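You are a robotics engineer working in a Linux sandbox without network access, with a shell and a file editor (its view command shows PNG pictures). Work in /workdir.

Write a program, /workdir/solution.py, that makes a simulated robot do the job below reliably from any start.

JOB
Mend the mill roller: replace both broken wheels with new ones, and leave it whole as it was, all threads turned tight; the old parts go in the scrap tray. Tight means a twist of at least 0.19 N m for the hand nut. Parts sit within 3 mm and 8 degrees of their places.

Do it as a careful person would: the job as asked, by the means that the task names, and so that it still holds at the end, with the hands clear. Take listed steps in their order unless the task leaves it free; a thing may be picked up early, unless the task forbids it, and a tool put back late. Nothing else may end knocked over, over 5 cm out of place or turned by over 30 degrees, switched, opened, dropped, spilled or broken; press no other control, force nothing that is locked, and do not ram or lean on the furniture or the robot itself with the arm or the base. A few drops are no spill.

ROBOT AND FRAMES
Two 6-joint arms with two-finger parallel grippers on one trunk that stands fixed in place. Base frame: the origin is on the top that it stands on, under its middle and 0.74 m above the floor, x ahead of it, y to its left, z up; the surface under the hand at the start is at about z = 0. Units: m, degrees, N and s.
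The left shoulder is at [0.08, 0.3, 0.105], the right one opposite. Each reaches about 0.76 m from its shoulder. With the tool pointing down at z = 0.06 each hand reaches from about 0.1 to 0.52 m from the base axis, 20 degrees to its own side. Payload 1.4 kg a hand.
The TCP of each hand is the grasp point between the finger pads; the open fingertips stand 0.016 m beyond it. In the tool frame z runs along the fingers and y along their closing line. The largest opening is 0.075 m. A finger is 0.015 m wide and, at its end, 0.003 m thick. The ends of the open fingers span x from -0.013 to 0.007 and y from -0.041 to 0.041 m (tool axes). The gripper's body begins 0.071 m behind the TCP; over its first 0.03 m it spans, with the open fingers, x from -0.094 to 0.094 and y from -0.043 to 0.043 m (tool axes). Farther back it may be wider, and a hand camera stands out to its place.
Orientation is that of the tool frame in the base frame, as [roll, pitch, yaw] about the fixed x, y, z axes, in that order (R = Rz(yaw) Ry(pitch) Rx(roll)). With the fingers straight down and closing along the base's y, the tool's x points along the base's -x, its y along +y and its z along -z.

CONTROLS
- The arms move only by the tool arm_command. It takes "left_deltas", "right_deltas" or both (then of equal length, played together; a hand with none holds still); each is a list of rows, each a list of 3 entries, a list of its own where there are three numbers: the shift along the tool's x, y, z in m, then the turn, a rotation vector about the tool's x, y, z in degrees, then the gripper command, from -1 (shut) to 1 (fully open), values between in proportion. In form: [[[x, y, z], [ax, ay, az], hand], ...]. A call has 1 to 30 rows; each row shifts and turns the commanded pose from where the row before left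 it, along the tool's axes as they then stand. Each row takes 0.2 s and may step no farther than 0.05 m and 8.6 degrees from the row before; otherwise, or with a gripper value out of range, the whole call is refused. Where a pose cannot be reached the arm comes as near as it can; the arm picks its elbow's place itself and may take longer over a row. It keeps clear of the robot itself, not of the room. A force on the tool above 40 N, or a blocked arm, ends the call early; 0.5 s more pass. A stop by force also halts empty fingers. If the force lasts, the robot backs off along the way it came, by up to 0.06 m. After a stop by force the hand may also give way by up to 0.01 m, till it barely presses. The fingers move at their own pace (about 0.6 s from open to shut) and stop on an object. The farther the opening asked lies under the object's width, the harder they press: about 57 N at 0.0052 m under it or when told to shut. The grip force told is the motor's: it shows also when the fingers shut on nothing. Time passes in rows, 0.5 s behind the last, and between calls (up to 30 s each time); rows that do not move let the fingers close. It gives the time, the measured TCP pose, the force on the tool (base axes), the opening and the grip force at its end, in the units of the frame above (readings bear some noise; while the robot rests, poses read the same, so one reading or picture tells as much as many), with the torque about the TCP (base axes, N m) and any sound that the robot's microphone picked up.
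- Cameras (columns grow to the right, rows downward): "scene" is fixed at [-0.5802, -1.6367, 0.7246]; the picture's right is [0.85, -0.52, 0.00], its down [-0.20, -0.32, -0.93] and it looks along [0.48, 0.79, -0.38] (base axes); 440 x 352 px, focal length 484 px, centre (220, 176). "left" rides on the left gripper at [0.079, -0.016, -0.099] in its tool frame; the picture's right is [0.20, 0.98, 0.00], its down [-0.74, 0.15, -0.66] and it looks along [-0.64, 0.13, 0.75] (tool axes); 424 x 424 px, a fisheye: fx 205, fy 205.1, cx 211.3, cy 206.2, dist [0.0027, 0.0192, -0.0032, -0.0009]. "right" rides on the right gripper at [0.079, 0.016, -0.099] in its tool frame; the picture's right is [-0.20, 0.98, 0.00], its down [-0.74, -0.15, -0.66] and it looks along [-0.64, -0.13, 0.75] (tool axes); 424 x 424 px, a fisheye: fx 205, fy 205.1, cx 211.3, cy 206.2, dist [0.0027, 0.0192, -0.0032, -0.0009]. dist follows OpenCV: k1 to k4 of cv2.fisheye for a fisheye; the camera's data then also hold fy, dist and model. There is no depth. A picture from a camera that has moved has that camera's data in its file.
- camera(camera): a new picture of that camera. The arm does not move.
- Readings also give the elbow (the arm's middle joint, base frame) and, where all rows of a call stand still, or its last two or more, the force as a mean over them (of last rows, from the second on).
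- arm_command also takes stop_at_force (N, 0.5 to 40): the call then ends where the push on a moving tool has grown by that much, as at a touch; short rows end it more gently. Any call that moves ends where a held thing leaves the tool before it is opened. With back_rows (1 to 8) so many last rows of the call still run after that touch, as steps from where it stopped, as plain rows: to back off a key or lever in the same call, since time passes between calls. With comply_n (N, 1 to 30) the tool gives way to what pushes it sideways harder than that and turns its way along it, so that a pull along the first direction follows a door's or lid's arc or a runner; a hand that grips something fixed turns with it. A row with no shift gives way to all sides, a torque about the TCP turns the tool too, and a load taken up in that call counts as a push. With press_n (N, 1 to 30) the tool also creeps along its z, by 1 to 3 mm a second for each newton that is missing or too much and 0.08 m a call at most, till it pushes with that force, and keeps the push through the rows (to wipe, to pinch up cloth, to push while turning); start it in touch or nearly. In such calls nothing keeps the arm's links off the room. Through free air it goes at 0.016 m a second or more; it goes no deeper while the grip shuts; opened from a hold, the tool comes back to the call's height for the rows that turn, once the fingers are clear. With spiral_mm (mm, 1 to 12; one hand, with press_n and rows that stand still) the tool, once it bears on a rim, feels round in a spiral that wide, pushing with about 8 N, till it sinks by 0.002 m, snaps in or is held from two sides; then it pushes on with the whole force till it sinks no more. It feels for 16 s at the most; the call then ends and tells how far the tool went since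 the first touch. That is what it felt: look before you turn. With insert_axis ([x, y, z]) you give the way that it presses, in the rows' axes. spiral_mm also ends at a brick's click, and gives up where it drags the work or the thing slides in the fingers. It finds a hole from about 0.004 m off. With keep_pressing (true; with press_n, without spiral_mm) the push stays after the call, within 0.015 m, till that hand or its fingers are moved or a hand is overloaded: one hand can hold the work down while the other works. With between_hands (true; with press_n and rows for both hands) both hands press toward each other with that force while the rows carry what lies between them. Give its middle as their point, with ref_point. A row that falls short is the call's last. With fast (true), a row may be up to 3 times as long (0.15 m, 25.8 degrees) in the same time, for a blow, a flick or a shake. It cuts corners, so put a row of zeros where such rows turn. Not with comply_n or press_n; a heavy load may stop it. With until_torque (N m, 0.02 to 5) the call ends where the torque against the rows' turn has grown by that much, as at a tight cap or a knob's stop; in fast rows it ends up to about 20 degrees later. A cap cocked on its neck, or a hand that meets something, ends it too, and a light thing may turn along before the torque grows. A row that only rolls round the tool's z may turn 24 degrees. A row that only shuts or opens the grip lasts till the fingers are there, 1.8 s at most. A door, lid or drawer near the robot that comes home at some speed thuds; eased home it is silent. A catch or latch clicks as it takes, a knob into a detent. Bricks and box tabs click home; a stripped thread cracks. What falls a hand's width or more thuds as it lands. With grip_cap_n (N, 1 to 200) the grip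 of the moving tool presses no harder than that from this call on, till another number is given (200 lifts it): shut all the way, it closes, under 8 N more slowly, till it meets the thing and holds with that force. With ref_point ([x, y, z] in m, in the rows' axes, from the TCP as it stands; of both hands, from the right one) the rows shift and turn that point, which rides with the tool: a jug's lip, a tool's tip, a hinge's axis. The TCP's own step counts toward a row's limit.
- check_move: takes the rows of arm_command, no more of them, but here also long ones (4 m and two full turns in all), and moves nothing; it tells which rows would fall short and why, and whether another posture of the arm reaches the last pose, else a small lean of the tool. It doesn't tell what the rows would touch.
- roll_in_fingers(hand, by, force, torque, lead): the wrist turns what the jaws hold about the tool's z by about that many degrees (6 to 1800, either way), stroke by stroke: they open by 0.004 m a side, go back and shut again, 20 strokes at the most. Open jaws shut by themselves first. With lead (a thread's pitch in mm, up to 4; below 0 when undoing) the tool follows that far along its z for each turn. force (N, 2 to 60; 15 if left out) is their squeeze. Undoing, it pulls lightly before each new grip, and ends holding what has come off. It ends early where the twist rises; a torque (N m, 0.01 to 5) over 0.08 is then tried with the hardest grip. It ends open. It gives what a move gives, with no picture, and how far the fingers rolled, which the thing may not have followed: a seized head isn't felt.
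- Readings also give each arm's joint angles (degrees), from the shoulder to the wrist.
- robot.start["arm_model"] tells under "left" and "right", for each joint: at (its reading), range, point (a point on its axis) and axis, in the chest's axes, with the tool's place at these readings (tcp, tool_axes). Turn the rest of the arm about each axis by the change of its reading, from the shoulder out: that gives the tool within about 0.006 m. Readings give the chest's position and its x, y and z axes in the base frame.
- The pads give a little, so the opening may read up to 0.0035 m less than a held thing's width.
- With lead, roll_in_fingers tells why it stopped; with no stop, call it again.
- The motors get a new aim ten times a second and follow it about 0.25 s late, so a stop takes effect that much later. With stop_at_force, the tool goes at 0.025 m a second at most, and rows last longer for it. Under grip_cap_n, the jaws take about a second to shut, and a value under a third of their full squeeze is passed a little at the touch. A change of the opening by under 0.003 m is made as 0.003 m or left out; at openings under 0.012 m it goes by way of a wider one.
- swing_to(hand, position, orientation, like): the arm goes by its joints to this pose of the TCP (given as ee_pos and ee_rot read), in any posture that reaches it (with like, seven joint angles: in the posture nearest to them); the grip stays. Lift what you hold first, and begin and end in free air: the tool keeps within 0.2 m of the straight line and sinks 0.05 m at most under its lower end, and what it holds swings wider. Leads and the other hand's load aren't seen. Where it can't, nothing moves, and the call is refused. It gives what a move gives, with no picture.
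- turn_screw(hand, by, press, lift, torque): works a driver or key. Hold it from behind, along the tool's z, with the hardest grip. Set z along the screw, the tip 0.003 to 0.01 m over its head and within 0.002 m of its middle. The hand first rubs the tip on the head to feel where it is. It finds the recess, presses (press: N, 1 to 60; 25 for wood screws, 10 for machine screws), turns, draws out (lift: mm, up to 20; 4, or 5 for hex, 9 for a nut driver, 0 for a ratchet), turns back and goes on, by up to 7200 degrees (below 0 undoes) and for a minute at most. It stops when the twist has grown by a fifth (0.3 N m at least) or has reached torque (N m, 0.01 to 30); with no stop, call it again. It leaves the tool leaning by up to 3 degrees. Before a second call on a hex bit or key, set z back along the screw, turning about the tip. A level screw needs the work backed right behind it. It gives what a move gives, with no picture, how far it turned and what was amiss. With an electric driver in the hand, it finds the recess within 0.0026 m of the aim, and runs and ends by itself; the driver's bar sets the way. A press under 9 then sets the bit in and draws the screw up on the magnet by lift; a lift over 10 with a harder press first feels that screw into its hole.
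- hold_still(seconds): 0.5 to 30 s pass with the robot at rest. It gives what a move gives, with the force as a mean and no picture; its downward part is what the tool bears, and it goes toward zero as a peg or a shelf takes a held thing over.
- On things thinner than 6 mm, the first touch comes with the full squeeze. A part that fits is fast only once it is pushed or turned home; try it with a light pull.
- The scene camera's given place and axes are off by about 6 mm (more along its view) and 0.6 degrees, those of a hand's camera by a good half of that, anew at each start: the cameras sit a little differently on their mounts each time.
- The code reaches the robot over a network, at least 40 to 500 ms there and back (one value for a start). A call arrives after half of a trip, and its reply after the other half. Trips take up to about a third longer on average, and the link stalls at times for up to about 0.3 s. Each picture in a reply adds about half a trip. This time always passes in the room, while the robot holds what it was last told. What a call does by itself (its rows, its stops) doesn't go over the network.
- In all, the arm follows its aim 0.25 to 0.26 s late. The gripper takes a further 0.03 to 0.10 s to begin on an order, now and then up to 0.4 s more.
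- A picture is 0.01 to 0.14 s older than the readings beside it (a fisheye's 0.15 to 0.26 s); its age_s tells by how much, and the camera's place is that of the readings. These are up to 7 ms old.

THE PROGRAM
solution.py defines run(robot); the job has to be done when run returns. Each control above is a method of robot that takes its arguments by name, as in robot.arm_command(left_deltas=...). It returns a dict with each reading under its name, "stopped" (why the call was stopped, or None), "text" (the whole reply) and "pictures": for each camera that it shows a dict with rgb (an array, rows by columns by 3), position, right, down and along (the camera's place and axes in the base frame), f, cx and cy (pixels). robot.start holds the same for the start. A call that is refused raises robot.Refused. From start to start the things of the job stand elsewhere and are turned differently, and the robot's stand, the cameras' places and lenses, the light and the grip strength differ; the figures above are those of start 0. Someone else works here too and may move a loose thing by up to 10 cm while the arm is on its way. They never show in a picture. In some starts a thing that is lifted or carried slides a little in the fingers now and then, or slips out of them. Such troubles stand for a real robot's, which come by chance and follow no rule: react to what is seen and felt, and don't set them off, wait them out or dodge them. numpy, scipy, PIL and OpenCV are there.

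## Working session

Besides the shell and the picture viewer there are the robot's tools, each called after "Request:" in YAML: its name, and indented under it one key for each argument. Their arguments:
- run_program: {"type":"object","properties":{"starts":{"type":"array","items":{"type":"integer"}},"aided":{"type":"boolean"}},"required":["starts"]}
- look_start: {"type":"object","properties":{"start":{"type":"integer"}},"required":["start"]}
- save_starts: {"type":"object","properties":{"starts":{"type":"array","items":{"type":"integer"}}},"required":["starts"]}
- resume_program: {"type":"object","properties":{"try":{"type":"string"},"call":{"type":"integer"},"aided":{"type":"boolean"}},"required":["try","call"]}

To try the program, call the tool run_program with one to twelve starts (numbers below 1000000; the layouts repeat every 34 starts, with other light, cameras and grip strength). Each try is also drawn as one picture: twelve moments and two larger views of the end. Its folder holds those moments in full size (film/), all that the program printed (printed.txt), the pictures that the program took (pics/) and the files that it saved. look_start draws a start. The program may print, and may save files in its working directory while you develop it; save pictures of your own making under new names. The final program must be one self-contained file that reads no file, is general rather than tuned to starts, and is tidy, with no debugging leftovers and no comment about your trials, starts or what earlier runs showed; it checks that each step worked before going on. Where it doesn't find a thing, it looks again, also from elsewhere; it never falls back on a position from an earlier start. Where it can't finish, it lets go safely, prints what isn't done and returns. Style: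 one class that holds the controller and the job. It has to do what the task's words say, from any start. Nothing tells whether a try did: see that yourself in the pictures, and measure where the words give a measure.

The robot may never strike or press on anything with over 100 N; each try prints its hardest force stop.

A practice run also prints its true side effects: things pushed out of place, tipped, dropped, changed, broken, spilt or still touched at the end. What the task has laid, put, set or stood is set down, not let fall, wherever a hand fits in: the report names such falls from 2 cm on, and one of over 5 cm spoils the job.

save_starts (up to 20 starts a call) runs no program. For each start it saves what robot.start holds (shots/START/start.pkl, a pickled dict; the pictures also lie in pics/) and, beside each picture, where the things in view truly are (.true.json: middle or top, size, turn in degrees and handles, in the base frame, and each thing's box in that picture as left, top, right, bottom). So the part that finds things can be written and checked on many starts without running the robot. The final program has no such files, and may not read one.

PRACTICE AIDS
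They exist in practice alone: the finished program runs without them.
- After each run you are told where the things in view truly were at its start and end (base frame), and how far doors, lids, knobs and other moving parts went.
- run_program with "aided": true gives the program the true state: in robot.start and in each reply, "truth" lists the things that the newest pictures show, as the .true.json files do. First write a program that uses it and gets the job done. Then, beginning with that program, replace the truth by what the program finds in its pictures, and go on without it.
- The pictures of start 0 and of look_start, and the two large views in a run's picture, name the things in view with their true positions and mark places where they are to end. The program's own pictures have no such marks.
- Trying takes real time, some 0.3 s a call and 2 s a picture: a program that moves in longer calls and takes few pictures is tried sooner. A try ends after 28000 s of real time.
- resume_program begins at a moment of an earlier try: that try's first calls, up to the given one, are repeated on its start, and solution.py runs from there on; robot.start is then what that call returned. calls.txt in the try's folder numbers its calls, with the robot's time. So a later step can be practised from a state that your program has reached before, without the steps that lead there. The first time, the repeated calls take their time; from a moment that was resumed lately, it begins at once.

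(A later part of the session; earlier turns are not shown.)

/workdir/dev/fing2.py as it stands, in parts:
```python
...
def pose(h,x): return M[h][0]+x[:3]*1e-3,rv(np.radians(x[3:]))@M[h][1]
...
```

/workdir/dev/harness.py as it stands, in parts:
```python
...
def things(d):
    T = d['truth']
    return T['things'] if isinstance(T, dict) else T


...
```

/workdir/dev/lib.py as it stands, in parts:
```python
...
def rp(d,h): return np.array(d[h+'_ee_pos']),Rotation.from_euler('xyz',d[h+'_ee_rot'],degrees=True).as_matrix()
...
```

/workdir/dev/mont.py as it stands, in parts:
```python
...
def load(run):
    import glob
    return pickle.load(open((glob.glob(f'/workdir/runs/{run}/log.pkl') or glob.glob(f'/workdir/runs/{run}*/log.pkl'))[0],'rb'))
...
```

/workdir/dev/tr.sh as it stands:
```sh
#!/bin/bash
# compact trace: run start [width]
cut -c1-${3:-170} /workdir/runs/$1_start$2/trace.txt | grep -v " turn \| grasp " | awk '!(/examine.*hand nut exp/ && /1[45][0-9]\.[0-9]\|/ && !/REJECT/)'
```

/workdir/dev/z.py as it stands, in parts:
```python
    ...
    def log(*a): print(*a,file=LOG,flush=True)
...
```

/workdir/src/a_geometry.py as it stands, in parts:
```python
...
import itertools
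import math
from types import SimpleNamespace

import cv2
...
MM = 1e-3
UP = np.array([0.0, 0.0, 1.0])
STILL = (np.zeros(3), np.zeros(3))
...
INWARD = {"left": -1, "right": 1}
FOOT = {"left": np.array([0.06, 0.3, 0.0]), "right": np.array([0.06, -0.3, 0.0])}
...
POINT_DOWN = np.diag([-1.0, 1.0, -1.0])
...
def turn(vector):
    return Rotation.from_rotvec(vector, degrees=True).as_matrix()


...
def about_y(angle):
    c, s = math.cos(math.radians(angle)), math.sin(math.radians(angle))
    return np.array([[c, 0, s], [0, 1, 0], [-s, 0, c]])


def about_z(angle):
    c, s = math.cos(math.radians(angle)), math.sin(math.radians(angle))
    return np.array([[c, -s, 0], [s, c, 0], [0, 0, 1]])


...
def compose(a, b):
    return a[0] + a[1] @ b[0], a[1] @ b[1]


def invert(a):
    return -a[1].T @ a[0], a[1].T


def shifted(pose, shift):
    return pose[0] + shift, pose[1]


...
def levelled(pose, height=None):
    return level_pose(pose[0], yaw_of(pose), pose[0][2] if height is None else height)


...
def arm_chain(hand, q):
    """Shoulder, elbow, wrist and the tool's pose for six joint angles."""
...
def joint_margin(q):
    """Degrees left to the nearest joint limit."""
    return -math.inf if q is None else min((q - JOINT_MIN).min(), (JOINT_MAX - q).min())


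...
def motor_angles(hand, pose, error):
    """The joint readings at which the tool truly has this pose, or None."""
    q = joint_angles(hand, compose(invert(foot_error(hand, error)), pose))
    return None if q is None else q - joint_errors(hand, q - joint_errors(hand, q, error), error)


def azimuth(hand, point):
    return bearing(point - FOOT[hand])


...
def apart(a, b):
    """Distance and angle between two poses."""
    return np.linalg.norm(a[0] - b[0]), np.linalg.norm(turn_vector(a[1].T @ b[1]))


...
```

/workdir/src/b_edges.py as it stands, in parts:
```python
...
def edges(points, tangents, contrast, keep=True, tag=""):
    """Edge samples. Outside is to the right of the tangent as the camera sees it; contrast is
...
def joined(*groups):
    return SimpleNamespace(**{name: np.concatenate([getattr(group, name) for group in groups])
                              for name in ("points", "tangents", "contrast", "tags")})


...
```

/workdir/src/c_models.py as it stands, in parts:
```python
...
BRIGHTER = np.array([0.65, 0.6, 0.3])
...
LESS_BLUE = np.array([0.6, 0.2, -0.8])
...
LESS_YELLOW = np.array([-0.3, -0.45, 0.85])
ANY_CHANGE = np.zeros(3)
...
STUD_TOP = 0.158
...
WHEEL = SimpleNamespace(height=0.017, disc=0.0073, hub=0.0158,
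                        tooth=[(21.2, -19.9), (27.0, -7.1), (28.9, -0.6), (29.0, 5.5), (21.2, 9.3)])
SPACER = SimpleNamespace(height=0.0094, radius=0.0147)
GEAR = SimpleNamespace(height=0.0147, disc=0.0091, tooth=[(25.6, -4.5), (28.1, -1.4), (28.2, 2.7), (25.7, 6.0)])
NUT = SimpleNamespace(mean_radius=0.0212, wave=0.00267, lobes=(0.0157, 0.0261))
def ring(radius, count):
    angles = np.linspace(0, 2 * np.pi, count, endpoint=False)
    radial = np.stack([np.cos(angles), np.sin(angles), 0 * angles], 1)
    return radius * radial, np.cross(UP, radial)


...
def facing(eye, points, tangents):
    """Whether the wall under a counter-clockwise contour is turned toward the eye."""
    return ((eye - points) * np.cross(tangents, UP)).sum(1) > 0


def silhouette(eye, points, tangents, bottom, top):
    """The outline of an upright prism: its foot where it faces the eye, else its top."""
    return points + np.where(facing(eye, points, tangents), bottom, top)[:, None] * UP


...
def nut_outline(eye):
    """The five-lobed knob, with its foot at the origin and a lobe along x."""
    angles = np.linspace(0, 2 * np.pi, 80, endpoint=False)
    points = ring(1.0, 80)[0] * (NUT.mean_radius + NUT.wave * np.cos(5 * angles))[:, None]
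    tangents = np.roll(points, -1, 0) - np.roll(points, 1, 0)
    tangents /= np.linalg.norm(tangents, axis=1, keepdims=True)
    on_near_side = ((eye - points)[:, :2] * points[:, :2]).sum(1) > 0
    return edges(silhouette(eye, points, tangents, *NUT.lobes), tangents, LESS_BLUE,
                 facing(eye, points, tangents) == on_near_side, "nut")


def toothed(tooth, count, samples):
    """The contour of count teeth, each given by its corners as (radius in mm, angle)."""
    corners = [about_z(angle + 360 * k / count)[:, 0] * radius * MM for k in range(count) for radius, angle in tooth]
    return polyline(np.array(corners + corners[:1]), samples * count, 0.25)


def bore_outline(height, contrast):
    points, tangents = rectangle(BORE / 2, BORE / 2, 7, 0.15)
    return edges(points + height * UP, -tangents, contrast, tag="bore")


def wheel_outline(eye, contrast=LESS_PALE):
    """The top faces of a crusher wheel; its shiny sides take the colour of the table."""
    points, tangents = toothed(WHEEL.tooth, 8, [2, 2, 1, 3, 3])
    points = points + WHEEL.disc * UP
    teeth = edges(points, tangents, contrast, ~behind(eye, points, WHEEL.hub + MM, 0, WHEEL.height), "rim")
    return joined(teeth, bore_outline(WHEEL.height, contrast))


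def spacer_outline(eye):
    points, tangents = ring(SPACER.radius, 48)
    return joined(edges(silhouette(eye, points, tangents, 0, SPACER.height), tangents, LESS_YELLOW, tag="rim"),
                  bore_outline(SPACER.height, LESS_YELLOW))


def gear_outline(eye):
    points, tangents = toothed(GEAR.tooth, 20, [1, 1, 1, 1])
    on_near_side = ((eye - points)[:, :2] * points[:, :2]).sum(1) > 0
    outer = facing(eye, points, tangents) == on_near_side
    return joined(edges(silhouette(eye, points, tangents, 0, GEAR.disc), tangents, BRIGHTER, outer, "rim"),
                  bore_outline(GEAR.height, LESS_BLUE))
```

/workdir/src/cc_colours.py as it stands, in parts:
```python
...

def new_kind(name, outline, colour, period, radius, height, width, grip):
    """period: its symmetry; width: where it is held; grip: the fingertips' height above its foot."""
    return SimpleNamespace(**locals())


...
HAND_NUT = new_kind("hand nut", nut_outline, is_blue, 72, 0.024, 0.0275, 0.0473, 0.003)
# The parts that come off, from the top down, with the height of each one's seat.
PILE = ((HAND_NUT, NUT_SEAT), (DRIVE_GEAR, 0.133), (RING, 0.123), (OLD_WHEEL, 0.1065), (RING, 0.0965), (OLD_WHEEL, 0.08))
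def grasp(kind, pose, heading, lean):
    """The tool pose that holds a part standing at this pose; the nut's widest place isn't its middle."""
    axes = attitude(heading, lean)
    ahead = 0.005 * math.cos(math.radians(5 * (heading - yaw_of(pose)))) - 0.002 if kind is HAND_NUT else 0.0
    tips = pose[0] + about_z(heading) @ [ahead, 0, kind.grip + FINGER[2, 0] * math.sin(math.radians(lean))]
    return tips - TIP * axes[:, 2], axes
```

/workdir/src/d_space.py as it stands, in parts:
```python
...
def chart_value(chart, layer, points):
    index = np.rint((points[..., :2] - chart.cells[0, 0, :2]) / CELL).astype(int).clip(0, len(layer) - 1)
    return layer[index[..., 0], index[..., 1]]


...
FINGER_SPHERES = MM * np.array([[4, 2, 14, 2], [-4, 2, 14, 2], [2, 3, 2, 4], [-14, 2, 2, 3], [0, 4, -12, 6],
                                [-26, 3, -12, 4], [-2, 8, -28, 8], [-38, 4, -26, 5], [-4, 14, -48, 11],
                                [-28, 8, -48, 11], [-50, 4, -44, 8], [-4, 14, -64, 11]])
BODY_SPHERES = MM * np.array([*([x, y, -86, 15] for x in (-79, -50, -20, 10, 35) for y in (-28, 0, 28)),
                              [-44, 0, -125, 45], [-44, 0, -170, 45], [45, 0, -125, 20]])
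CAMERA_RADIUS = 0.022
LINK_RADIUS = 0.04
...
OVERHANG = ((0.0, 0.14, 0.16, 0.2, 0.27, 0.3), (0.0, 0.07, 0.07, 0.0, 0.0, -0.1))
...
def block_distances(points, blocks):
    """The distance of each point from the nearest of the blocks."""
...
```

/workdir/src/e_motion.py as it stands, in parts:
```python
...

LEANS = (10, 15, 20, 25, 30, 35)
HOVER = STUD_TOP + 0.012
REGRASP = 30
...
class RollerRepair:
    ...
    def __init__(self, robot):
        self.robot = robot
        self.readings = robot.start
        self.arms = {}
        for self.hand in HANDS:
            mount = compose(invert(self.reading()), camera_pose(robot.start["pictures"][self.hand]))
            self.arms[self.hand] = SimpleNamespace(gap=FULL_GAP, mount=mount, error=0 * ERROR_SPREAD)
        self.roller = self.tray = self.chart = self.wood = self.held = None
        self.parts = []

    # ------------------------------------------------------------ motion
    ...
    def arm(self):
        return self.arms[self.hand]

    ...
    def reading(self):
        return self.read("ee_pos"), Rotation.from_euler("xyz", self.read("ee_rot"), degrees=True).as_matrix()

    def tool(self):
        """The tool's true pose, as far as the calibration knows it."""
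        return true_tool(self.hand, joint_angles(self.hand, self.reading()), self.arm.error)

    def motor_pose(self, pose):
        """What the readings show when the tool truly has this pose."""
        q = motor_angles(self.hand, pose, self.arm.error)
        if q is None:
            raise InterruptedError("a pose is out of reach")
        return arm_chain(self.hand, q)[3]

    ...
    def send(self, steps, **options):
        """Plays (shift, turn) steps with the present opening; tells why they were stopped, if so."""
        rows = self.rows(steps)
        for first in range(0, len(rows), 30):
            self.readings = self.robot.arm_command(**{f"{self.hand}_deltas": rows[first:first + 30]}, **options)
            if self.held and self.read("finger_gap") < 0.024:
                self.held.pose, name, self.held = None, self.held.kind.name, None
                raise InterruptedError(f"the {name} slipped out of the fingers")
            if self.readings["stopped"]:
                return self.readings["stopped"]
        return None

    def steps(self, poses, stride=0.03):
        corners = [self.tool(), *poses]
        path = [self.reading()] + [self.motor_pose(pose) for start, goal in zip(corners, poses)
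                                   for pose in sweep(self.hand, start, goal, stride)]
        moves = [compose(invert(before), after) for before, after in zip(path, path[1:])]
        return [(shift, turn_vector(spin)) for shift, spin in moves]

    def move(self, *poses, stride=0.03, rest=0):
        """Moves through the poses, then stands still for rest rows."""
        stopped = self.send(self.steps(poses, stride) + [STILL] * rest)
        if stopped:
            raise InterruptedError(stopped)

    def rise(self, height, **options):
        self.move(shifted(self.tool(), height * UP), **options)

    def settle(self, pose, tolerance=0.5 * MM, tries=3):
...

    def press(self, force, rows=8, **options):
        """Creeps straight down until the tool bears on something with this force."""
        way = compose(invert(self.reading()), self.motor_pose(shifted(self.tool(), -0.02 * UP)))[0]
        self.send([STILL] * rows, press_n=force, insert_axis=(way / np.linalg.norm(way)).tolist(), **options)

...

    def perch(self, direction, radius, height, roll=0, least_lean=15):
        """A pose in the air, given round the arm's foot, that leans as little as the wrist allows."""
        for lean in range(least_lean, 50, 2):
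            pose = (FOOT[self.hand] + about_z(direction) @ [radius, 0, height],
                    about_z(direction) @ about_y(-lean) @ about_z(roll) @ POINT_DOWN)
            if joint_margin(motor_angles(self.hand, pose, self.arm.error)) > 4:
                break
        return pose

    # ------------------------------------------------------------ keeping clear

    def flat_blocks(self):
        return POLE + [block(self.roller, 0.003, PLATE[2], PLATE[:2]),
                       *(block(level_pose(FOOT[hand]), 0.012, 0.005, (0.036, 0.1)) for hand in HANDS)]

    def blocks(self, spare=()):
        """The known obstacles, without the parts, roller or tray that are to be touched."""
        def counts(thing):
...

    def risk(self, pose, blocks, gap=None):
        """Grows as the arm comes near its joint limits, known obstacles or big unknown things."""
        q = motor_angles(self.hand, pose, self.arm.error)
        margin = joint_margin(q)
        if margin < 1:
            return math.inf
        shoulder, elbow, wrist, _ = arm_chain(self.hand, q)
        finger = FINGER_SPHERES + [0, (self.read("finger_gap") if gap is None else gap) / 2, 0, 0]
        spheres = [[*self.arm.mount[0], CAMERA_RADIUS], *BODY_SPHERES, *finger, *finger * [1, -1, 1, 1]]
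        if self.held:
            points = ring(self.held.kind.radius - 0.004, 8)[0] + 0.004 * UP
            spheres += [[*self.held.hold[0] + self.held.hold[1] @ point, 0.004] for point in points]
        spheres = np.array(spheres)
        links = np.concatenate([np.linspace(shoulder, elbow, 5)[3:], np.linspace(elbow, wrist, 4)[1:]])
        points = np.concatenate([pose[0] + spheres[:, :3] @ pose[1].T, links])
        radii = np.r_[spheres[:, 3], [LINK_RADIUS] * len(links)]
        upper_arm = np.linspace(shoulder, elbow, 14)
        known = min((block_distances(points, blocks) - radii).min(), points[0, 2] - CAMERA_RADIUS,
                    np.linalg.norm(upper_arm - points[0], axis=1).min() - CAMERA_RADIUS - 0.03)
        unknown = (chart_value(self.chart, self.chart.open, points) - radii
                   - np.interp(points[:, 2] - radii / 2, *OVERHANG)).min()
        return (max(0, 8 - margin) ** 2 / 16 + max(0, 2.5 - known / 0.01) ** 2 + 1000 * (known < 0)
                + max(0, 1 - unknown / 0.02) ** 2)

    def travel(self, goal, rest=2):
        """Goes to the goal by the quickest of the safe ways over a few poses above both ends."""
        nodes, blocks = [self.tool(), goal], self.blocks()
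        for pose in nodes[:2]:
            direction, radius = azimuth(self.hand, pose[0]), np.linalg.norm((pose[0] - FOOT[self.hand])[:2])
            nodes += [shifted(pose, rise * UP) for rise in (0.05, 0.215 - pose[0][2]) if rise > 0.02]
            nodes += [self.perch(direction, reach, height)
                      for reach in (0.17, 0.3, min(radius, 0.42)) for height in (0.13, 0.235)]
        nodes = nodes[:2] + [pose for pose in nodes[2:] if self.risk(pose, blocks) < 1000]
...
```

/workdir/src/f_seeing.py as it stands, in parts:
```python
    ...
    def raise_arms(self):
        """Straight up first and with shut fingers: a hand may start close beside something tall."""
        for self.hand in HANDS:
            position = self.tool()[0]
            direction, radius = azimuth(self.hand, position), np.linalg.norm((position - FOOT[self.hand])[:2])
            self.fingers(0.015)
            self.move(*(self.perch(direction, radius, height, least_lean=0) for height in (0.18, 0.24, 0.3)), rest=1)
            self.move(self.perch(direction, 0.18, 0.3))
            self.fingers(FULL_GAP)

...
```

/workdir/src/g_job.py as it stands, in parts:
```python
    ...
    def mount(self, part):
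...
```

View /workdir/start0/pics/000_scene.png

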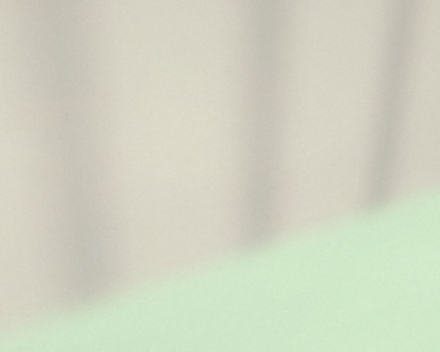

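```bash
cd /workdir && ls runs/022_start1 && dev/tr.sh 022 1 150 | head -120; cat dev/exv.py; cat dev/s8.py | head -30
```

```text
calls.txt
ck_end.pkz
ck_mount0_405.pkz
ck_mount1_382.pkz
ck_mount2_358.pkz
ck_mount4_299.pkz
ck_mount6_279.pkz
ck_mount7_321.pkz
ck_mount7_326.pkz
ck_remove0_42.pkz
ck_remove1_203.pkz
ck_remove2_218.pkz
ck_remove3_233.pkz
ck_remove4_248.pkz
ck_remove5_263.pkz
ex.pkl
film
film.png
log.pkl
pics
printed.txt
solution.py
trace.txt
  30   45s calibrate True right (220.5 -199.9 0.0|-89.7 t0.0) [-0.   0.5 -0.6 -0.3 -0.1  0.6 -0.  -0.   1.4  0.2 -1.4  2.7  1.6 -7.1 -0.2 -0.2  0.  -0
  42   65s survey tray (187.3 -496.0 0.0|90.0 t0.0)
  42   65s find new wheel (293.1 -9.6 0.0|0.0 t0.0)
  42   65s find new wheel (157.2 -47.7 0.0|0.0 t0.0)
  42   65s == remove hand nut 0
  42   65s nut range 15 [-67.5  65. ]
 196  379s nut free
 201  389s press (4,) {} (338.3 -103.5 -2.7|-124.0 t0.2) [ 0.6 -1.7  4.2]
 203  392s == remove gear 1
 211  406s seize gap 55.1 off [ 0.42  1.09 -0.24]
 216  416s press (4,) {} (380.8 -183.3 -1.8|-85.2 t0.3) [-1.1 -0.1  3.9]
 218  420s == remove spacer 2
 225  431s seize gap 28.6 off [ 0.62  0.68 -0.38]
 231  444s press (4,) {} (119.1 35.1 -1.9|-39.7 t0.1) [-0.4  0.6  3.8]
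 233  446s == remove broken wheel 3
 241  461s seize gap 30.5 off [ 0.11  0.35 -0.14]
 246  473s press (4,) {} (186.7 -530.6 2.5|163.4 t0.2) [-0.4 -0.7  2.7]
 248  476s == remove spacer 4
 255  490s seize gap 28.6 off [0.03 0.17 0.14]
 261  504s press (4,) {} (212.1 26.5 -2.4|-55.2 t0.1) [0.4 0.1 6.3]
 263  507s == remove broken wheel 5
 271  521s seize gap 30.5 off [ 0.21 -0.63 -0.19]
 277  535s press (4,) {} (187.9 -460.5 5.6|158.6 t0.1) [-0.5  0.   0.6]
 279  537s == mount new wheel 6
 283  548s examine#20 new wheel exp (291.3 -12.7 0.0|0.0 t0.0) got (296.9 -8.7 -5.0|-8.7 t0.9) share 0.94 good 100 {'bore': 1.0, 'rim': 0.92} 
 285  551s examine#21 new wheel exp (296.9 -8.7 -5.0|-8.7 t0.0) got (296.4 -9.0 -3.7|-8.1 t0.7) share 0.86 good 87 {'bore': 1.0, 'rim': 0.81} 
 287  554s seize gap 31.0 off [ 1.06 -0.54  0.51]
 290  560s examine#22 new wheel exp (220.1 -201.4 170.5|-0.4 t0.2) got (221.2 -200.4 170.8|-1.8 t0.8) share 0.69 good 51 {'bore': 0.64, 'rim': 0.72} 
 295  568s press (6,) {'rows': 10} (220.2 -199.6 137.9|0.4 t0.3) [ 1.3 -0.3  1.1]
 297  573s press (6,) {} (220.0 -200.5 77.7|0.3 t0.4) [-0.7 -0.7  6.5]
 299  577s == mount spacer 4
 302  582s examine#23 spacer exp (212.1 26.5 0.0|-55.2 t0.0) got (212.6 27.6 -3.9|-51.0 t0.4) share 0.95 good 72 {'bore': 0.96, 'rim': 0.94} 
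 304  584s examine#24 spacer exp (212.6 27.6 -3.9|-51.0 t0.0) got (211.3 28.3 -2.7|-52.0 t0.6) share 0.99 good 75 {'bore': 1.0, 'rim': 0.98} 
 309  592s seize gap 28.4 off [ 0.27  1.24 -0.21]
 312  598s examine#25 spacer exp (220.8 -199.5 171.6|-89.4 t0.1) got (219.9 -199.7 172.5|-89.9 t0.3) share 0.53 good 33 {'bore': 0.5, 'rim': 0.56} 
 317  606s press (6,) {'rows': 10} (221.6 -199.4 138.9|-89.9 t0.1) [1.  0.7 2.2]
 319  610s press (6,) {} (221.4 -200.0 95.2|-90.0 t0.2) [ 0.7 -0.1  9. ]
 321  614s == mount new wheel 7
 324  619s examine#26 new wheel exp (160.2 -49.7 0.0|0.0 t0.0) got (162.5 -45.8 -4.5|-5.8 t0.6) share 0.83 good 86 {'bore': 1.0, 'rim': 0.76} 
 326  622s examine#27 new wheel exp (162.5 -45.8 -4.5|-5.8 t0.0) got (163.3 -44.1 -4.5|0.4 t0.1) share 0.05 good 5 {'bore': 0.04, 'rim': 0.05} REJECT
 326  622s TROUBLE the new wheel is not where it was
 326  622s == mount new wheel 7
 338  640s survey tray (187.3 -497.9 0.0|90.0 t0.0)
 338  640s find new wheel (184.3 33.5 0.0|0.0 t0.0)
 341  649s examine#28 new wheel exp (184.2 30.1 0.0|0.0 t0.0) got (186.6 35.1 -3.7|-6.5 t1.1) share 0.81 good 83 {'bore': 1.0, 'rim': 0.73} 
 343  652s examine#29 new wheel exp (186.6 35.1 -3.7|-6.5 t0.0) got (186.9 34.8 -2.8|-6.0 t0.7) share 0.81 good 83 {'bore': 0.93, 'rim': 0.76} 
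 347  659s seize gap 31.0 off [0.59 0.39 0.44]
 350  665s examine#30 new wheel exp (218.5 -201.3 171.2|-0.0 t0.3) got (219.6 -200.5 170.8|-1.1 t0.8) share 0.64 good 47 {'bore': 0.5, 'rim': 0.72} 
 354  672s press (6,) {'rows': 10} (220.2 -200.2 137.5|0.3 t0.2) [1.1 1.  1.8]
 356  676s press (6,) {} (220.4 -200.0 105.2|0.4 t0.5) [0.5 0.7 8. ]
 358  680s == mount spacer 2
 361  685s examine#31 spacer exp (119.1 35.1 0.0|-39.7 t0.0) got (119.9 36.2 -3.0|-43.7 t0.6) share 0.88 good 67 {'bore': 0.79, 'rim': 0.94} 
 363  687s examine#32 spacer exp (119.9 36.2 -3.0|-43.7 t0.0) got (120.1 35.7 -2.7|-39.0 t0.8) share 0.97 good 74 {'bore': 1.0, 'rim': 0.96} 
 368  695s seize gap 28.4 off [0.33 1.55 0.71]
 371  701s examine#33 spacer exp (219.6 -202.5 172.1|-89.8 t0.4) got (221.6 -201.1 173.4|-90.4 t0.5) share 0.47 good 28 {'bore': 0.43, 'rim': 0.52} RE
 378  711s press (6,) {'rows': 10} (220.4 -200.0 137.8|-89.6 t0.1) [ 1.2 -0.3  1.4]
 380  715s press (6,) {} (220.3 -200.4 120.4|-90.0 t0.0) [ 1.  -0.1  9.3]
 382  718s == mount gear 1
 385  723s examine#34 gear exp (380.8 -183.3 0.0|-85.2 t0.0) got (380.3 -183.0 -2.0|-85.6 t0.5) share 0.86 good 81 {'bore': 0.82, 'rim': 0.88} 
 387  725s examine#35 gear exp (380.3 -183.0 -2.0|-85.6 t0.0) got (379.6 -182.4 -1.8|-85.6 t0.6) share 0.73 good 69 {'bore': 0.46, 'rim': 0.85} 
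 392  733s seize gap 55.4 off [0.05 0.02 0.05]
 395  738s examine#36 gear exp (219.6 -201.9 171.2|-90.2 t0.2) got (219.7 -201.2 171.6|-90.2 t1.1) share 0.72 good 60 {'bore': 0.46, 'rim': 0.85} 
 402  749s press (6,) {'rows': 10} (220.0 -200.0 138.1|-89.5 t0.3) [ 2.4  0.8 -0.3]
 403  751s press (6,) {} (220.1 -200.4 132.6|-89.7 t0.4) [0.4 0.2 5.5]
 405  755s == mount hand nut 0
 408  759s examine#37 hand nut exp (338.3 -103.5 0.0|-124.0 t0.0) got (336.8 -103.9 -2.0|-123.4 t0.8) share 0.91 good 61 {'nut': 0.91} 
 410  761s examine#38 hand nut exp (336.8 -103.9 -2.0|-123.4 t0.0) got (336.3 -103.5 -1.7|-122.6 t0.6) share 0.93 good 62 {'nut': 0.93} 
 415  769s seize gap 47.3 off [ 1.04 -0.3   0.11]
 418  774s examine#39 hand nut exp (221.5 -199.0 173.2|-105.0 t0.4) got (221.9 -198.7 173.6|-105.8 t0.8) share 0.95 good 54 {'nut': 0.95} 
 423  783s press (4,) {} (219.0 -200.2 157.8|-48.6 t0.1) [-0.3 -0.1  4.1]
 425  786s press (4,) {'rows': 3} (221.2 -198.5 157.4|-88.7 t0.6) [-1.3  0.5  7.2]
 427  790s press (4,) {'rows': 3} (219.2 -199.6 157.1|-128.2 t0.3) [-0.8 -1.   5.2]
 429  793s press (4,) {'rows': 3} (219.0 -198.7 157.0|-168.0 t0.5) [-1.9 -0.5  8.3]
 431  796s nut range 15 [-67.5  65. ]
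import sys; sys.path.insert(0,'/workdir/dev')
from lib import *
KINDS={k.name:k for k in (NEW_WHEEL,OLD_WHEEL,RING,DRIVE_GEAR,HAND_NUT)}
def loadex(run): return pickle.load(open(glob.glob(f'/workdir/runs/{run}*/ex.pkl')[0],'rb'))
def tile(v,kind,pose,label='',half=55,scale=4):
    fit=fit_pose(v,v.camera,kind.outline,pose,[1e-3]*6,v.usable,(2,))
    im=overlay(v,compose(invert(pose),v.camera),fit.matches[0],scale,half)
    cv2.putText(im,label,(4,16),0,0.55,(255,255,255),2); return im
def sheet(ims,cols,path):
    ims=list(ims)+[0*ims[0]]*(-len(ims)%cols)
    cv2.imwrite(path,np.vstack([np.hstack(ims[i:i+cols]) for i in range(0,len(ims),cols)])[...,::-1])
if __name__=='__main__':
    EX=loadex(sys.argv[1]); ids=[int(a) for a in sys.argv[2:]]
    sheet([tile(EX[i][0],KINDS[EX[i][1]],EX[i][5],str(i)) for i in ids],3,'/workdir/pics/ex.png')
def ckz(run,name='end'):
    import gzip
    return SimpleNamespace(**pickle.load(gzip.open(glob.glob(f'/workdir/runs/{run}*/ck_{name}.pkz')[0],'rb'))[1])
from lib import *
from scipy.optimize import least_squares
B,F=pickle.load(open('selfc2.pkl','rb'))
def sub(D,m): return [d[m] for d in D]
def parts(x,D,K):
    P,R,S,E,Q=D; sp=x[:4*K].reshape(K,4)*MM; y=x[4*K:]*MM; X=P[:,None]+np.einsum('nij,kj->nki',R,sp[:,:3])
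    u=(E-S)/0.264; side=np.stack([-np.sin(np.radians(Q[:,0])),np.cos(np.radians(Q[:,0])),0*Q[:,0]],1); fw=np.cross(side,u)
    a,b,c=[((X-S[:,None])*w[:,None]).sum(-1) for w in (u,side,fw)]
    d1=np.sqrt((a-np.clip(a,0,.264))**2+np.maximum(np.abs(b)-y[1],0)**2+c**2)-y[0]
    d3=np.sqrt(a**2+np.maximum(np.abs(b)-y[3],0)**2+c**2)-y[2]
    d2=np.hypot(np.hypot(X[...,0]-y[4],X[...,1]),np.maximum(X[...,2]-y[5],0))-y[6]
    d4=np.hypot(X[...,0]-np.clip(X[...,0],-.2,y[7]),X[...,1])-y[8]
    return np.stack([d1,d3,d2,d4],-1)-sp[:,3:]
def marg(x,D,K): return parts(x,D,K).min((1,2))/MM
rng=np.random.default_rng(1)
base=[[72,20,-150,30],[79,16,-105,15],[-5,-52,-62,20],[-5,52,-62,20],[-44,0,-100,40],[0,-40,5,8],[0,40,5,8],[-44,0,-160,40],[-80,0,-86,15]]
K=len(base); best=None
for tr in range(5):
    x0=np.r_[np.ravel(base)+(tr>0)*rng.normal(0,7,4*K),35,5,40,15,0,70,52,-10,30]
    Fs=sub(F,marg(x0,F,K)<30)
    r=least_squares(lambda x:np.r_[marg(x,B,K),0.5*np.minimum(marg(x,Fs,K),0),0.03*(x-x0)],x0,loss='soft_l1',f_scale=2,max_nfev=40)
    x=r.x; m=marg(x,B,K); print(round(r.cost),'bnd pct',np.percentile(m,[0,5,50,95,100]).round(1),'free min',np.percentile(marg(x,F,K),[0,1]).round(1))
    if best is None or r.cost<best.cost: best=r
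x=best.x; print(x[:4*K].reshape(K,4).round().tolist(),x[4*K:].round())
p=parts(x,B,K); i=p.reshape(len(p),-1).argmin(1); print(np.bincount(i,minlength=4*K).reshape(K,4))
m=marg(x,B,K)
for j in np.argsort(-m)[:12]: print(m[j].round(),B[0][j].round(3),B[4][j].round(),divmod(i[j],4))
pickle.dump(x,open('selfx.pkl','wb'))
```

```bash
cd /workdir/dev && cat > cmd.py <<'EOF'
from lib import *
run=sys.argv[1]
L=pickle.load(open(glob.glob(f'/workdir/runs/{run}/log.pkl')[0],'rb'))
h='right'; prev=rp(L[0],h); show=0
for d in L[1:]:
    name,k=d['call']
    if name!='arm_command' or h+'_deltas' not in k: continue
    e=prev
    for s,a,g in k[h+'_deltas']: e=compose(e,(np.array(s),turn(a)))
    now=rp(d,h); oor=[f'{x[:30]}:{str(d[x])[:90]}' for x in d if 'reach' in x]
    if oor: show=3
    if show: print(d['n'],len(k[h+'_deltas']),'miss',((now[0]-e[0])/MM).round(1),'%.1f'%apart(now,e)[1],oor,(d['stopped'] or '')[:60]); show-=1
    prev=now
EOF
python3 cmd.py 022_start18 | head -24; python3 cmd.py 022_start41 | head -12; grep -n "left the tool" -B6 -A3 /workdir/runs/022_start10/trace.txt | cut -c1-200
```

```text
196 3 miss [-0.  0. -4.] 0.0 ['right hand out of reach, appro:row 1 (row 1: joint 4 at its end (1 is at the shoulder); short by 0.006 m and 0.0 degrees)'] 
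197 1 miss [ 0.6 -0.6  3.8] 0.8 [] 
198 2 miss [ 0.4 -0.1  0.4] 0.1 [] 
207 1 miss [ -0.    0.1 -11.9] 0.0 ['right hand out of reach, appro:row 1 (row 1: joint 4 at its end (1 is at the shoulder); short by 0.013 m and 0.0 degrees)'] 
208 13 miss [-4.4 -0.1  0.4] 0.4 [] 
210 6 miss [ 2.  -0.4  0.9] 0.3 [] 
301 4 miss [ 2.5 -2.4 15.7] 2.5 ["right hand out of reach, appro:row 2 (row 2: the arm would meet the robot's body; short by 0.015 m and 2.0 degrees)"] 
303 5 miss [ 2.2 -2.6 45.5] 2.5 ["right hand out of reach, appro:row 1 (row 1: the arm would meet the robot's body; short by 0.012 m and 1.0 degrees)"] 
304 3 miss [ 2.2 -2.6 45.5] 2.5 ["right hand out of reach, appro:row 1 (row 1: the arm would meet the robot's body; short by 0.022 m and 1.0 degrees)"] 
305 3 miss [ 2.2 -2.6 45.5] 2.5 ["right hand out of reach, appro:row 1 (row 1: the arm would meet the robot's body; short by 0.023 m and 1.0 degrees)"] 
306 3 miss [ 2.2 -2.6 45.5] 2.5 ["right hand out of reach, appro:row 1 (row 1: the arm would meet the robot's body; short by 0.022 m and 1.0 degrees)"] 
307 2 miss [-0.9  0.  -1.4] 0.3 [] 
308 2 miss [0.4 0.2 0.6] 0.4 [] 
313 4 miss [-1.3 -1.1 11.8] 2.3 ["right hand out of reach, appro:row 2 (row 2: the arm would meet the robot's body; short by 0.013 m and 2.0 degrees)"] 
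315 5 miss [-0.9 -1.1 40. ] 2.1 ["right hand out of reach, appro:row 1 (row 1: the arm would meet the robot's body; short by 0.009 m and 0.0 degrees)"] 
316 3 miss [-0.9 -1.1 40. ] 2.1 ["right hand out of reach, appro:row 1 (row 1: the arm would meet the robot's body; short by 0.02 m and 1.0 degrees)"] 
317 3 miss [-0.9 -1.1 40. ] 2.1 ["right hand out of reach, appro:row 1 (row 1: the arm would meet the robot's body; short by 0.021 m and 1.0 degrees)"] 
318 3 miss [-0.9 -1.1 40. ] 2.1 ["right hand out of reach, appro:row 1 (row 1: the arm would meet the robot's body; short by 0.02 m and 1.0 degrees)"] 
319 2 miss [ 0.7  0.6 -0.2] 0.3 [] 
320 2 miss [0.  0.  0.1] 0.0 [] 
325 4 miss [-0.5 -0.6 10.4] 0.3 ["right hand out of reach, appro:row 2 (row 2: the arm would meet the robot's body; short by 0.011 m and 0.0 degrees)"] 
327 5 miss [ 0.4 -0.8 39.5] 0.3 ["right hand out of reach, appro:row 1 (row 1: the arm would meet the robot's body; short by 0.009 m and 0.0 degrees)"] 
328 3 miss [ 0.4 -0.8 39.5] 0.3 ["right hand out of reach, appro:row 1 (row 1: the arm would meet the robot's body; short by 0.019 m and 0.0 degrees)"] 
329 3 miss [ 0.4 -0.8 39.5] 0.3 ["right hand out of reach, appro:row 1 (row 1: the arm would meet the robot's body; short by 0.021 m and 0.0 degrees)"] 
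17 6 miss [ 1.4  0.8 -1.9] 6.0 ['right hand out of reach, appro:row 4 (row 4: joint 4 at its end (1 is at the shoulder); short by 0.001 m and 6.0 degrees)'] 
19 12 miss [ 1.3 -0.6  0.5] 0.8 [] 
21 9 miss [ 0.8 -0.1  0.3] 0.2 [] 
23 6 miss [-0.4  1.5 -1.9] 5.9 ['right hand out of reach, appro:row 4 (row 4: joint 4 at its end (1 is at the shoulder); short by 0.002 m and 6.0 degrees)'] 
25 9 miss [-0.8  2.4 -0.1] 0.8 [] 
27 6 miss [-0.8 -2.1 -1.3] 0.1 [] 
36- 147  281s turn 144 (205.5 -149.1 157.6|55.9 t0.0) T 0.00 [-0.8 -0.4  0. ] 
37- 149  283s nut free
38- 154  292s press (4,) {} (194.9 -10.2 -1.8|-7.4 t0.1) [0.2 0.2 7.3]
39- 156  294s == remove gear 1
40- 156  294s grasp gear roll 2 lean 15
41- 164  306s seize gap 55.2 off [ 0.35 -0.52  0.01]
42: 166  312s STOP stopped in row 11 (right hand): the held thing left the tool; the commanded pose is now the measured one (286.3 -26.9 91.5|-144.8 t165.1)
43: 166  312s TROUBLE stopped in row 11 (right hand): the held thing left the tool; the commanded pose is now the measured one
44- 166  312s == remove gear 1
45- 167  314s TROUBLE the gear slipped out of the fingers
46- 167  314s == remove gear 1
```

```bash
cd /workdir && cp -r src src_v4 && python3 - <<'EOF'
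import re
def sub(path, old, new, count=1):
    s=open(path).read()
    assert s.count(old)>=1, (path, old)
    if count==1: assert s.count(old)==1, (path, old, s.count(old))
    open(path,'w').write(s.replace(old,new))

# ---- models
f='src/c_models.py'
sub(f,"tooth=[(21.2, -19.9), (27.0, -7.1), (28.9, -0.6), (29.0, 5.5), (21.2, 9.3)])","tooth=[(21.0, -19.9), (26.8, -7.1), (28.7, -0.6), (28.8, 5.5), (21.0, 9.3)])")
sub(f,'''def spacer_outline(eye):
    points, tangents = ring(SPACER.radius, 48)
    return joined(edges(silhouette(eye, points, tangents, 0, SPACER.height), tangents, LESS_YELLOW, tag="rim"),
                  bore_outline(SPACER.height, LESS_YELLOW))


def gear_outline(eye):
    points, tangents = toothed(GEAR.tooth, 20, [1, 1, 1, 1])
    on_near_side = ((eye - points)[:, :2] * points[:, :2]).sum(1) > 0
    outer = facing(eye, points, tangents) == on_near_side
    return joined(edges(silhouette(eye, points, tangents, 0, GEAR.disc), tangents, BRIGHTER, outer, "rim"),
                  bore_outline(GEAR.height, LESS_BLUE))
''','''def held_wheel_outline(eye):
    """All edges of a wheel that is seen from close by, before any background."""
    points, tangents = toothed(WHEEL.tooth, 8, [2, 2, 1, 3, 3])
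    hub, along = ring(WHEEL.hub, 36)
    return joined(wheel_outline(eye, ANY_CHANGE),
                  edges(points, tangents, ANY_CHANGE, on_near_side(eye, points) & facing(eye, points, tangents)),
                  edges(hub + WHEEL.height * UP, along, ANY_CHANGE, ~facing(eye, hub, along)))


def spacer_outline(eye, contrast=LESS_YELLOW):
    points, tangents = ring(SPACER.radius, 48)
    return joined(edges(silhouette(eye, points, tangents, 0, SPACER.height), tangents, contrast),
                  bore_outline(SPACER.height, contrast))


def gear_outline(eye, contrast=BRIGHTER, bore_contrast=LESS_BLUE):
    points, tangents = toothed(GEAR.tooth, 20, [1, 1, 1, 1])
    outer = facing(eye, points, tangents) == on_near_side(eye, points)
    return joined(edges(silhouette(eye, points, tangents, 0, GEAR.disc), tangents, contrast, outer),
                  bore_outline(GEAR.height, bore_contrast))
''')
sub(f,'''    on_near_side = ((eye - points)[:, :2] * points[:, :2]).sum(1) > 0
    return edges(silhouette(eye, points, tangents, *NUT.lobes), tangents, LESS_BLUE,
                 facing(eye, points, tangents) == on_near_side, "nut")''','''    return edges(silhouette(eye, points, tangents, *NUT.lobes), tangents, LESS_BLUE,
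                 facing(eye, points, tangents) == on_near_side(eye, points), "nut")''')
sub(f,'''def silhouette(''','''def on_near_side(eye, points):
    return ((eye - points)[:, :2] * points[:, :2]).sum(1) > 0


def silhouette(''')
sub(f,'''contrast, tag="bore")''','''contrast)''')
sub(f,'''0, WHEEL.height), "rim")''','''0, WHEEL.height))''')

f='src/cc_colours.py'
s=open(f).read()
a=s.index('def new_kind'); b=s.index('# The parts that come off')
s=s[:a]+'''def new_kind(name, colour, outline, held_outline, radius, height, width, grip, period=90, on_ledge=False):
    """width: where it is held; grip: the fingertips' height above its foot; period: its symmetry;
    on_ledge: it is held by its hub, with the fingertips on the disc round it."""
    return SimpleNamespace(**locals())


NEW_WHEEL = new_kind("new wheel", is_silver, wheel_outline, held_wheel_outline,
                     0.029, 0.017, 0.0305, WHEEL.disc, on_ledge=True)
OLD_WHEEL = new_kind("broken wheel", is_rusty, partial(wheel_outline, contrast=BRIGHTER), held_wheel_outline,
                     0.029, 0.017, 0.0305, WHEEL.disc, on_ledge=True)
RING = new_kind("spacer", is_yellow, spacer_outline, partial(spacer_outline, contrast=ANY_CHANGE),
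                0.015, 0.0098, 0.0285, 0.003)
DRIVE_GEAR = new_kind("gear", is_black, gear_outline, partial(gear_outline, contrast=ANY_CHANGE, bore_contrast=ANY_CHANGE),
                      0.0285, 0.015, 0.0552, 0.0025)
HAND_NUT = new_kind("hand nut", is_blue, nut_outline, nut_outline, 0.024, 0.0275, 0.0473, 0.003, period=72)
'''+s[b:]
s=s.replace("FINGER[2, 0] * math.sin(math.radians(lean))]","FINGER[2, 0] * abs(math.sin(math.radians(lean)))]")
open(f,'w').write(s)
sub('src/a_geometry.py',"import math\n","import math\nfrom functools import partial\n")

# ---- space
f='src/d_space.py'
sub(f,'''[-44, 0, -125, 45], [-44, 0, -170, 45], [45, 0, -125, 20]])
''','''[-44, 0, -125, 45], [-44, 0, -170, 45], [45, 0, -125, 20], [72, 0, -150, 30]])
# The robot keeps the line of its upper arm out of these spheres round the right hand.
SELF_SPHERES = MM * np.array([[72, 20, -151, 81], [-5, -55, -62, 66], [-5, 55, -62, 66]])
''')

# ---- motion
f='src/e_motion.py'
sub(f,"LEANS = (10, 15, 20, 25, 30, 35)\n","LEANS = range(-15, 45, 5)\nLIFT = 0.06\n")
sub(f,'''        self.parts = []
''','''        self.parts, self.barred, self.mirages = [], [], []
''')
sub(f,'''            if self.held and self.read("finger_gap") < 0.024:
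                self.held.pose, name, self.held = None, self.held.kind.name, None
                raise InterruptedError(f"the {name} slipped out of the fingers")
            if self.readings["stopped"]:
                return self.readings["stopped"]
        return None
''','''            stopped = self.readings["stopped"]
            if self.held and ("left the tool" in (stopped or "") or self.read("finger_gap") < 0.024):
                self.lose()
            if stopped:
                return stopped
        return None

    def lose(self):
        """Notes that the held part has fallen: down the shaft, or to somewhere under the hand."""
        part, self.held = self.held, None
        foot = compose(self.tool(), part.hold)[0]
        on_shaft = np.linalg.norm((foot - self.roller[0])[:2]) < 0.005 and foot[2] < STUD_TOP
        part.pose, part.last_place = levelled(self.roller, part.seat) if on_shaft else None, foot * [1, 1, 0]
        raise InterruptedError(f"the {part.kind.name} slipped out of the fingers")
''')
sub(f,'''        if stopped:
            raise InterruptedError(stopped)
''','''        if stopped:
            raise InterruptedError(stopped)
        if any("out of reach" in key for key in self.readings) and apart(self.tool(), poses[-1])[0] > 0.008:
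            self.barred.append(poses[-1])
            raise InterruptedError("the arm does not get to a pose")
''')
sub(f,'''    def press(self, force, rows=8, **options):
        """Creeps straight down until the tool bears on something with this force."""
        way = compose(invert(self.reading()), self.motor_pose(shifted(self.tool(), -0.02 * UP)))[0]
        self.send([STILL] * rows, press_n=force,''','''    def press(self, force, rows=8, poses=(), **options):
        """Creeps straight down until the tool bears on something with this force, also on its way through poses."""
        way = compose(invert(self.reading()), self.motor_pose(shifted(self.tool(), -0.02 * UP)))[0]
        self.send(self.steps(poses) + [STILL] * rows, press_n=force,''')
s=open(f).read()
a=s.index('    def perch('); b=s.index('    # ------------------------------------------------------------ keeping clear')
s=s[:a]+'''    def eased(self, pose):
        """The pose, leaning outward by as little more as the arm's joints allow."""
        outward = about_z(azimuth(self.hand, pose[0]))
        for lean in range(0, 36, 2):
            leaning = pose[0], outward @ about_y(-lean) @ outward.T @ pose[1]
            if joint_margin(motor_angles(self.hand, leaning, self.arm.error)) > 4:
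                return leaning
        return leaning if pose[0][2] > 0.2 else pose

    def perch(self, direction, radius, height, roll=0, lean=15):
        """A pose in the air, given round the arm's foot."""
        return self.eased((FOOT[self.hand] + about_z(direction) @ [radius, 0, height],
                           about_z(direction) @ about_y(-lean) @ about_z(roll) @ POINT_DOWN))

'''+s[b:]
a=s.index('    def risk('); b=s.index('    def travel(')
s=s[:a]+'''    def risk(self, pose, blocks, gap=None):
        """Grows as the arm comes near its joint limits, itself, known obstacles or big unknown things."""
        q = motor_angles(self.hand, pose, self.arm.error)
        margin = joint_margin(q)
        if margin < 1:
            return math.inf
        shoulder, elbow, wrist, read = arm_chain(self.hand, q)
        finger = FINGER_SPHERES + [0, (self.read("finger_gap") if gap is None else gap) / 2, 0, 0]
        spheres = [[*self.arm.mount[0], CAMERA_RADIUS], *BODY_SPHERES, *finger, *finger * [1, -1, 1, 1]]
        if self.held:
            points = ring(self.held.kind.radius - 0.004, 8)[0] + 0.004 * UP
            spheres += [[*self.held.hold[0] + self.held.hold[1] @ point, 0.004] for point in points]
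        spheres = np.array(spheres)
        links = np.concatenate([np.linspace(shoulder, elbow, 5)[3:], np.linspace(elbow, wrist, 4)[1:]])
        points = np.concatenate([pose[0] + spheres[:, :3] @ pose[1].T, links])
        radii = np.r_[spheres[:, 3], [LINK_RADIUS] * len(links)]
        known = min((block_distances(points, blocks) - radii).min(), points[0, 2] - CAMERA_RADIUS)
        unknown = (chart_value(self.chart, self.chart.open, points) - radii
                   - np.interp(points[:, 2] - radii / 2, *OVERHANG)).min()
        centres = read[0] + SELF_SPHERES[:, :3] * [1, INWARD[self.hand], 1] @ read[1].T
        own = (np.linalg.norm(centres - np.linspace(shoulder, elbow, 14)[:, None], axis=-1) - SELF_SPHERES[:, 3]).min()
        barred = any(distance < 0.02 and angle < 12 for distance, angle in (apart(pose, other) for other in self.barred))
        return (max(0, 8 - margin) ** 2 / 16 + max(0, 2.5 - known / 0.01) ** 2 + max(0, 1 - unknown / 0.02) ** 2
                + max(0, 2 - own / 0.01) ** 2 + 50 * barred + 1000 * (known < 0 or own < -0.003))

'''+s[b:]
open(f,'w').write(s)
sub('src/f_seeing.py',"least_lean=0","lean=0")
EOF
grep -n "def eased" -A 10 src/e_motion.py
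```

```text
115:    def eased(self, pose):
116-        """The pose, leaning outward by as little more as the arm's joints allow."""
117-        outward = about_z(azimuth(self.hand, pose[0]))
118-        for lean in range(0, 36, 2):
119-            leaning = pose[0], outward @ about_y(-lean) @ outward.T @ pose[1]
120-            if joint_margin(motor_angles(self.hand, leaning, self.arm.error)) > 4:
121-                return leaning
122-        return leaning if pose[0][2] > 0.2 else pose
123-
124-    def perch(self, direction, radius, height, roll=0, lean=15):
125-        """A pose in the air, given round the arm's foot."""
```

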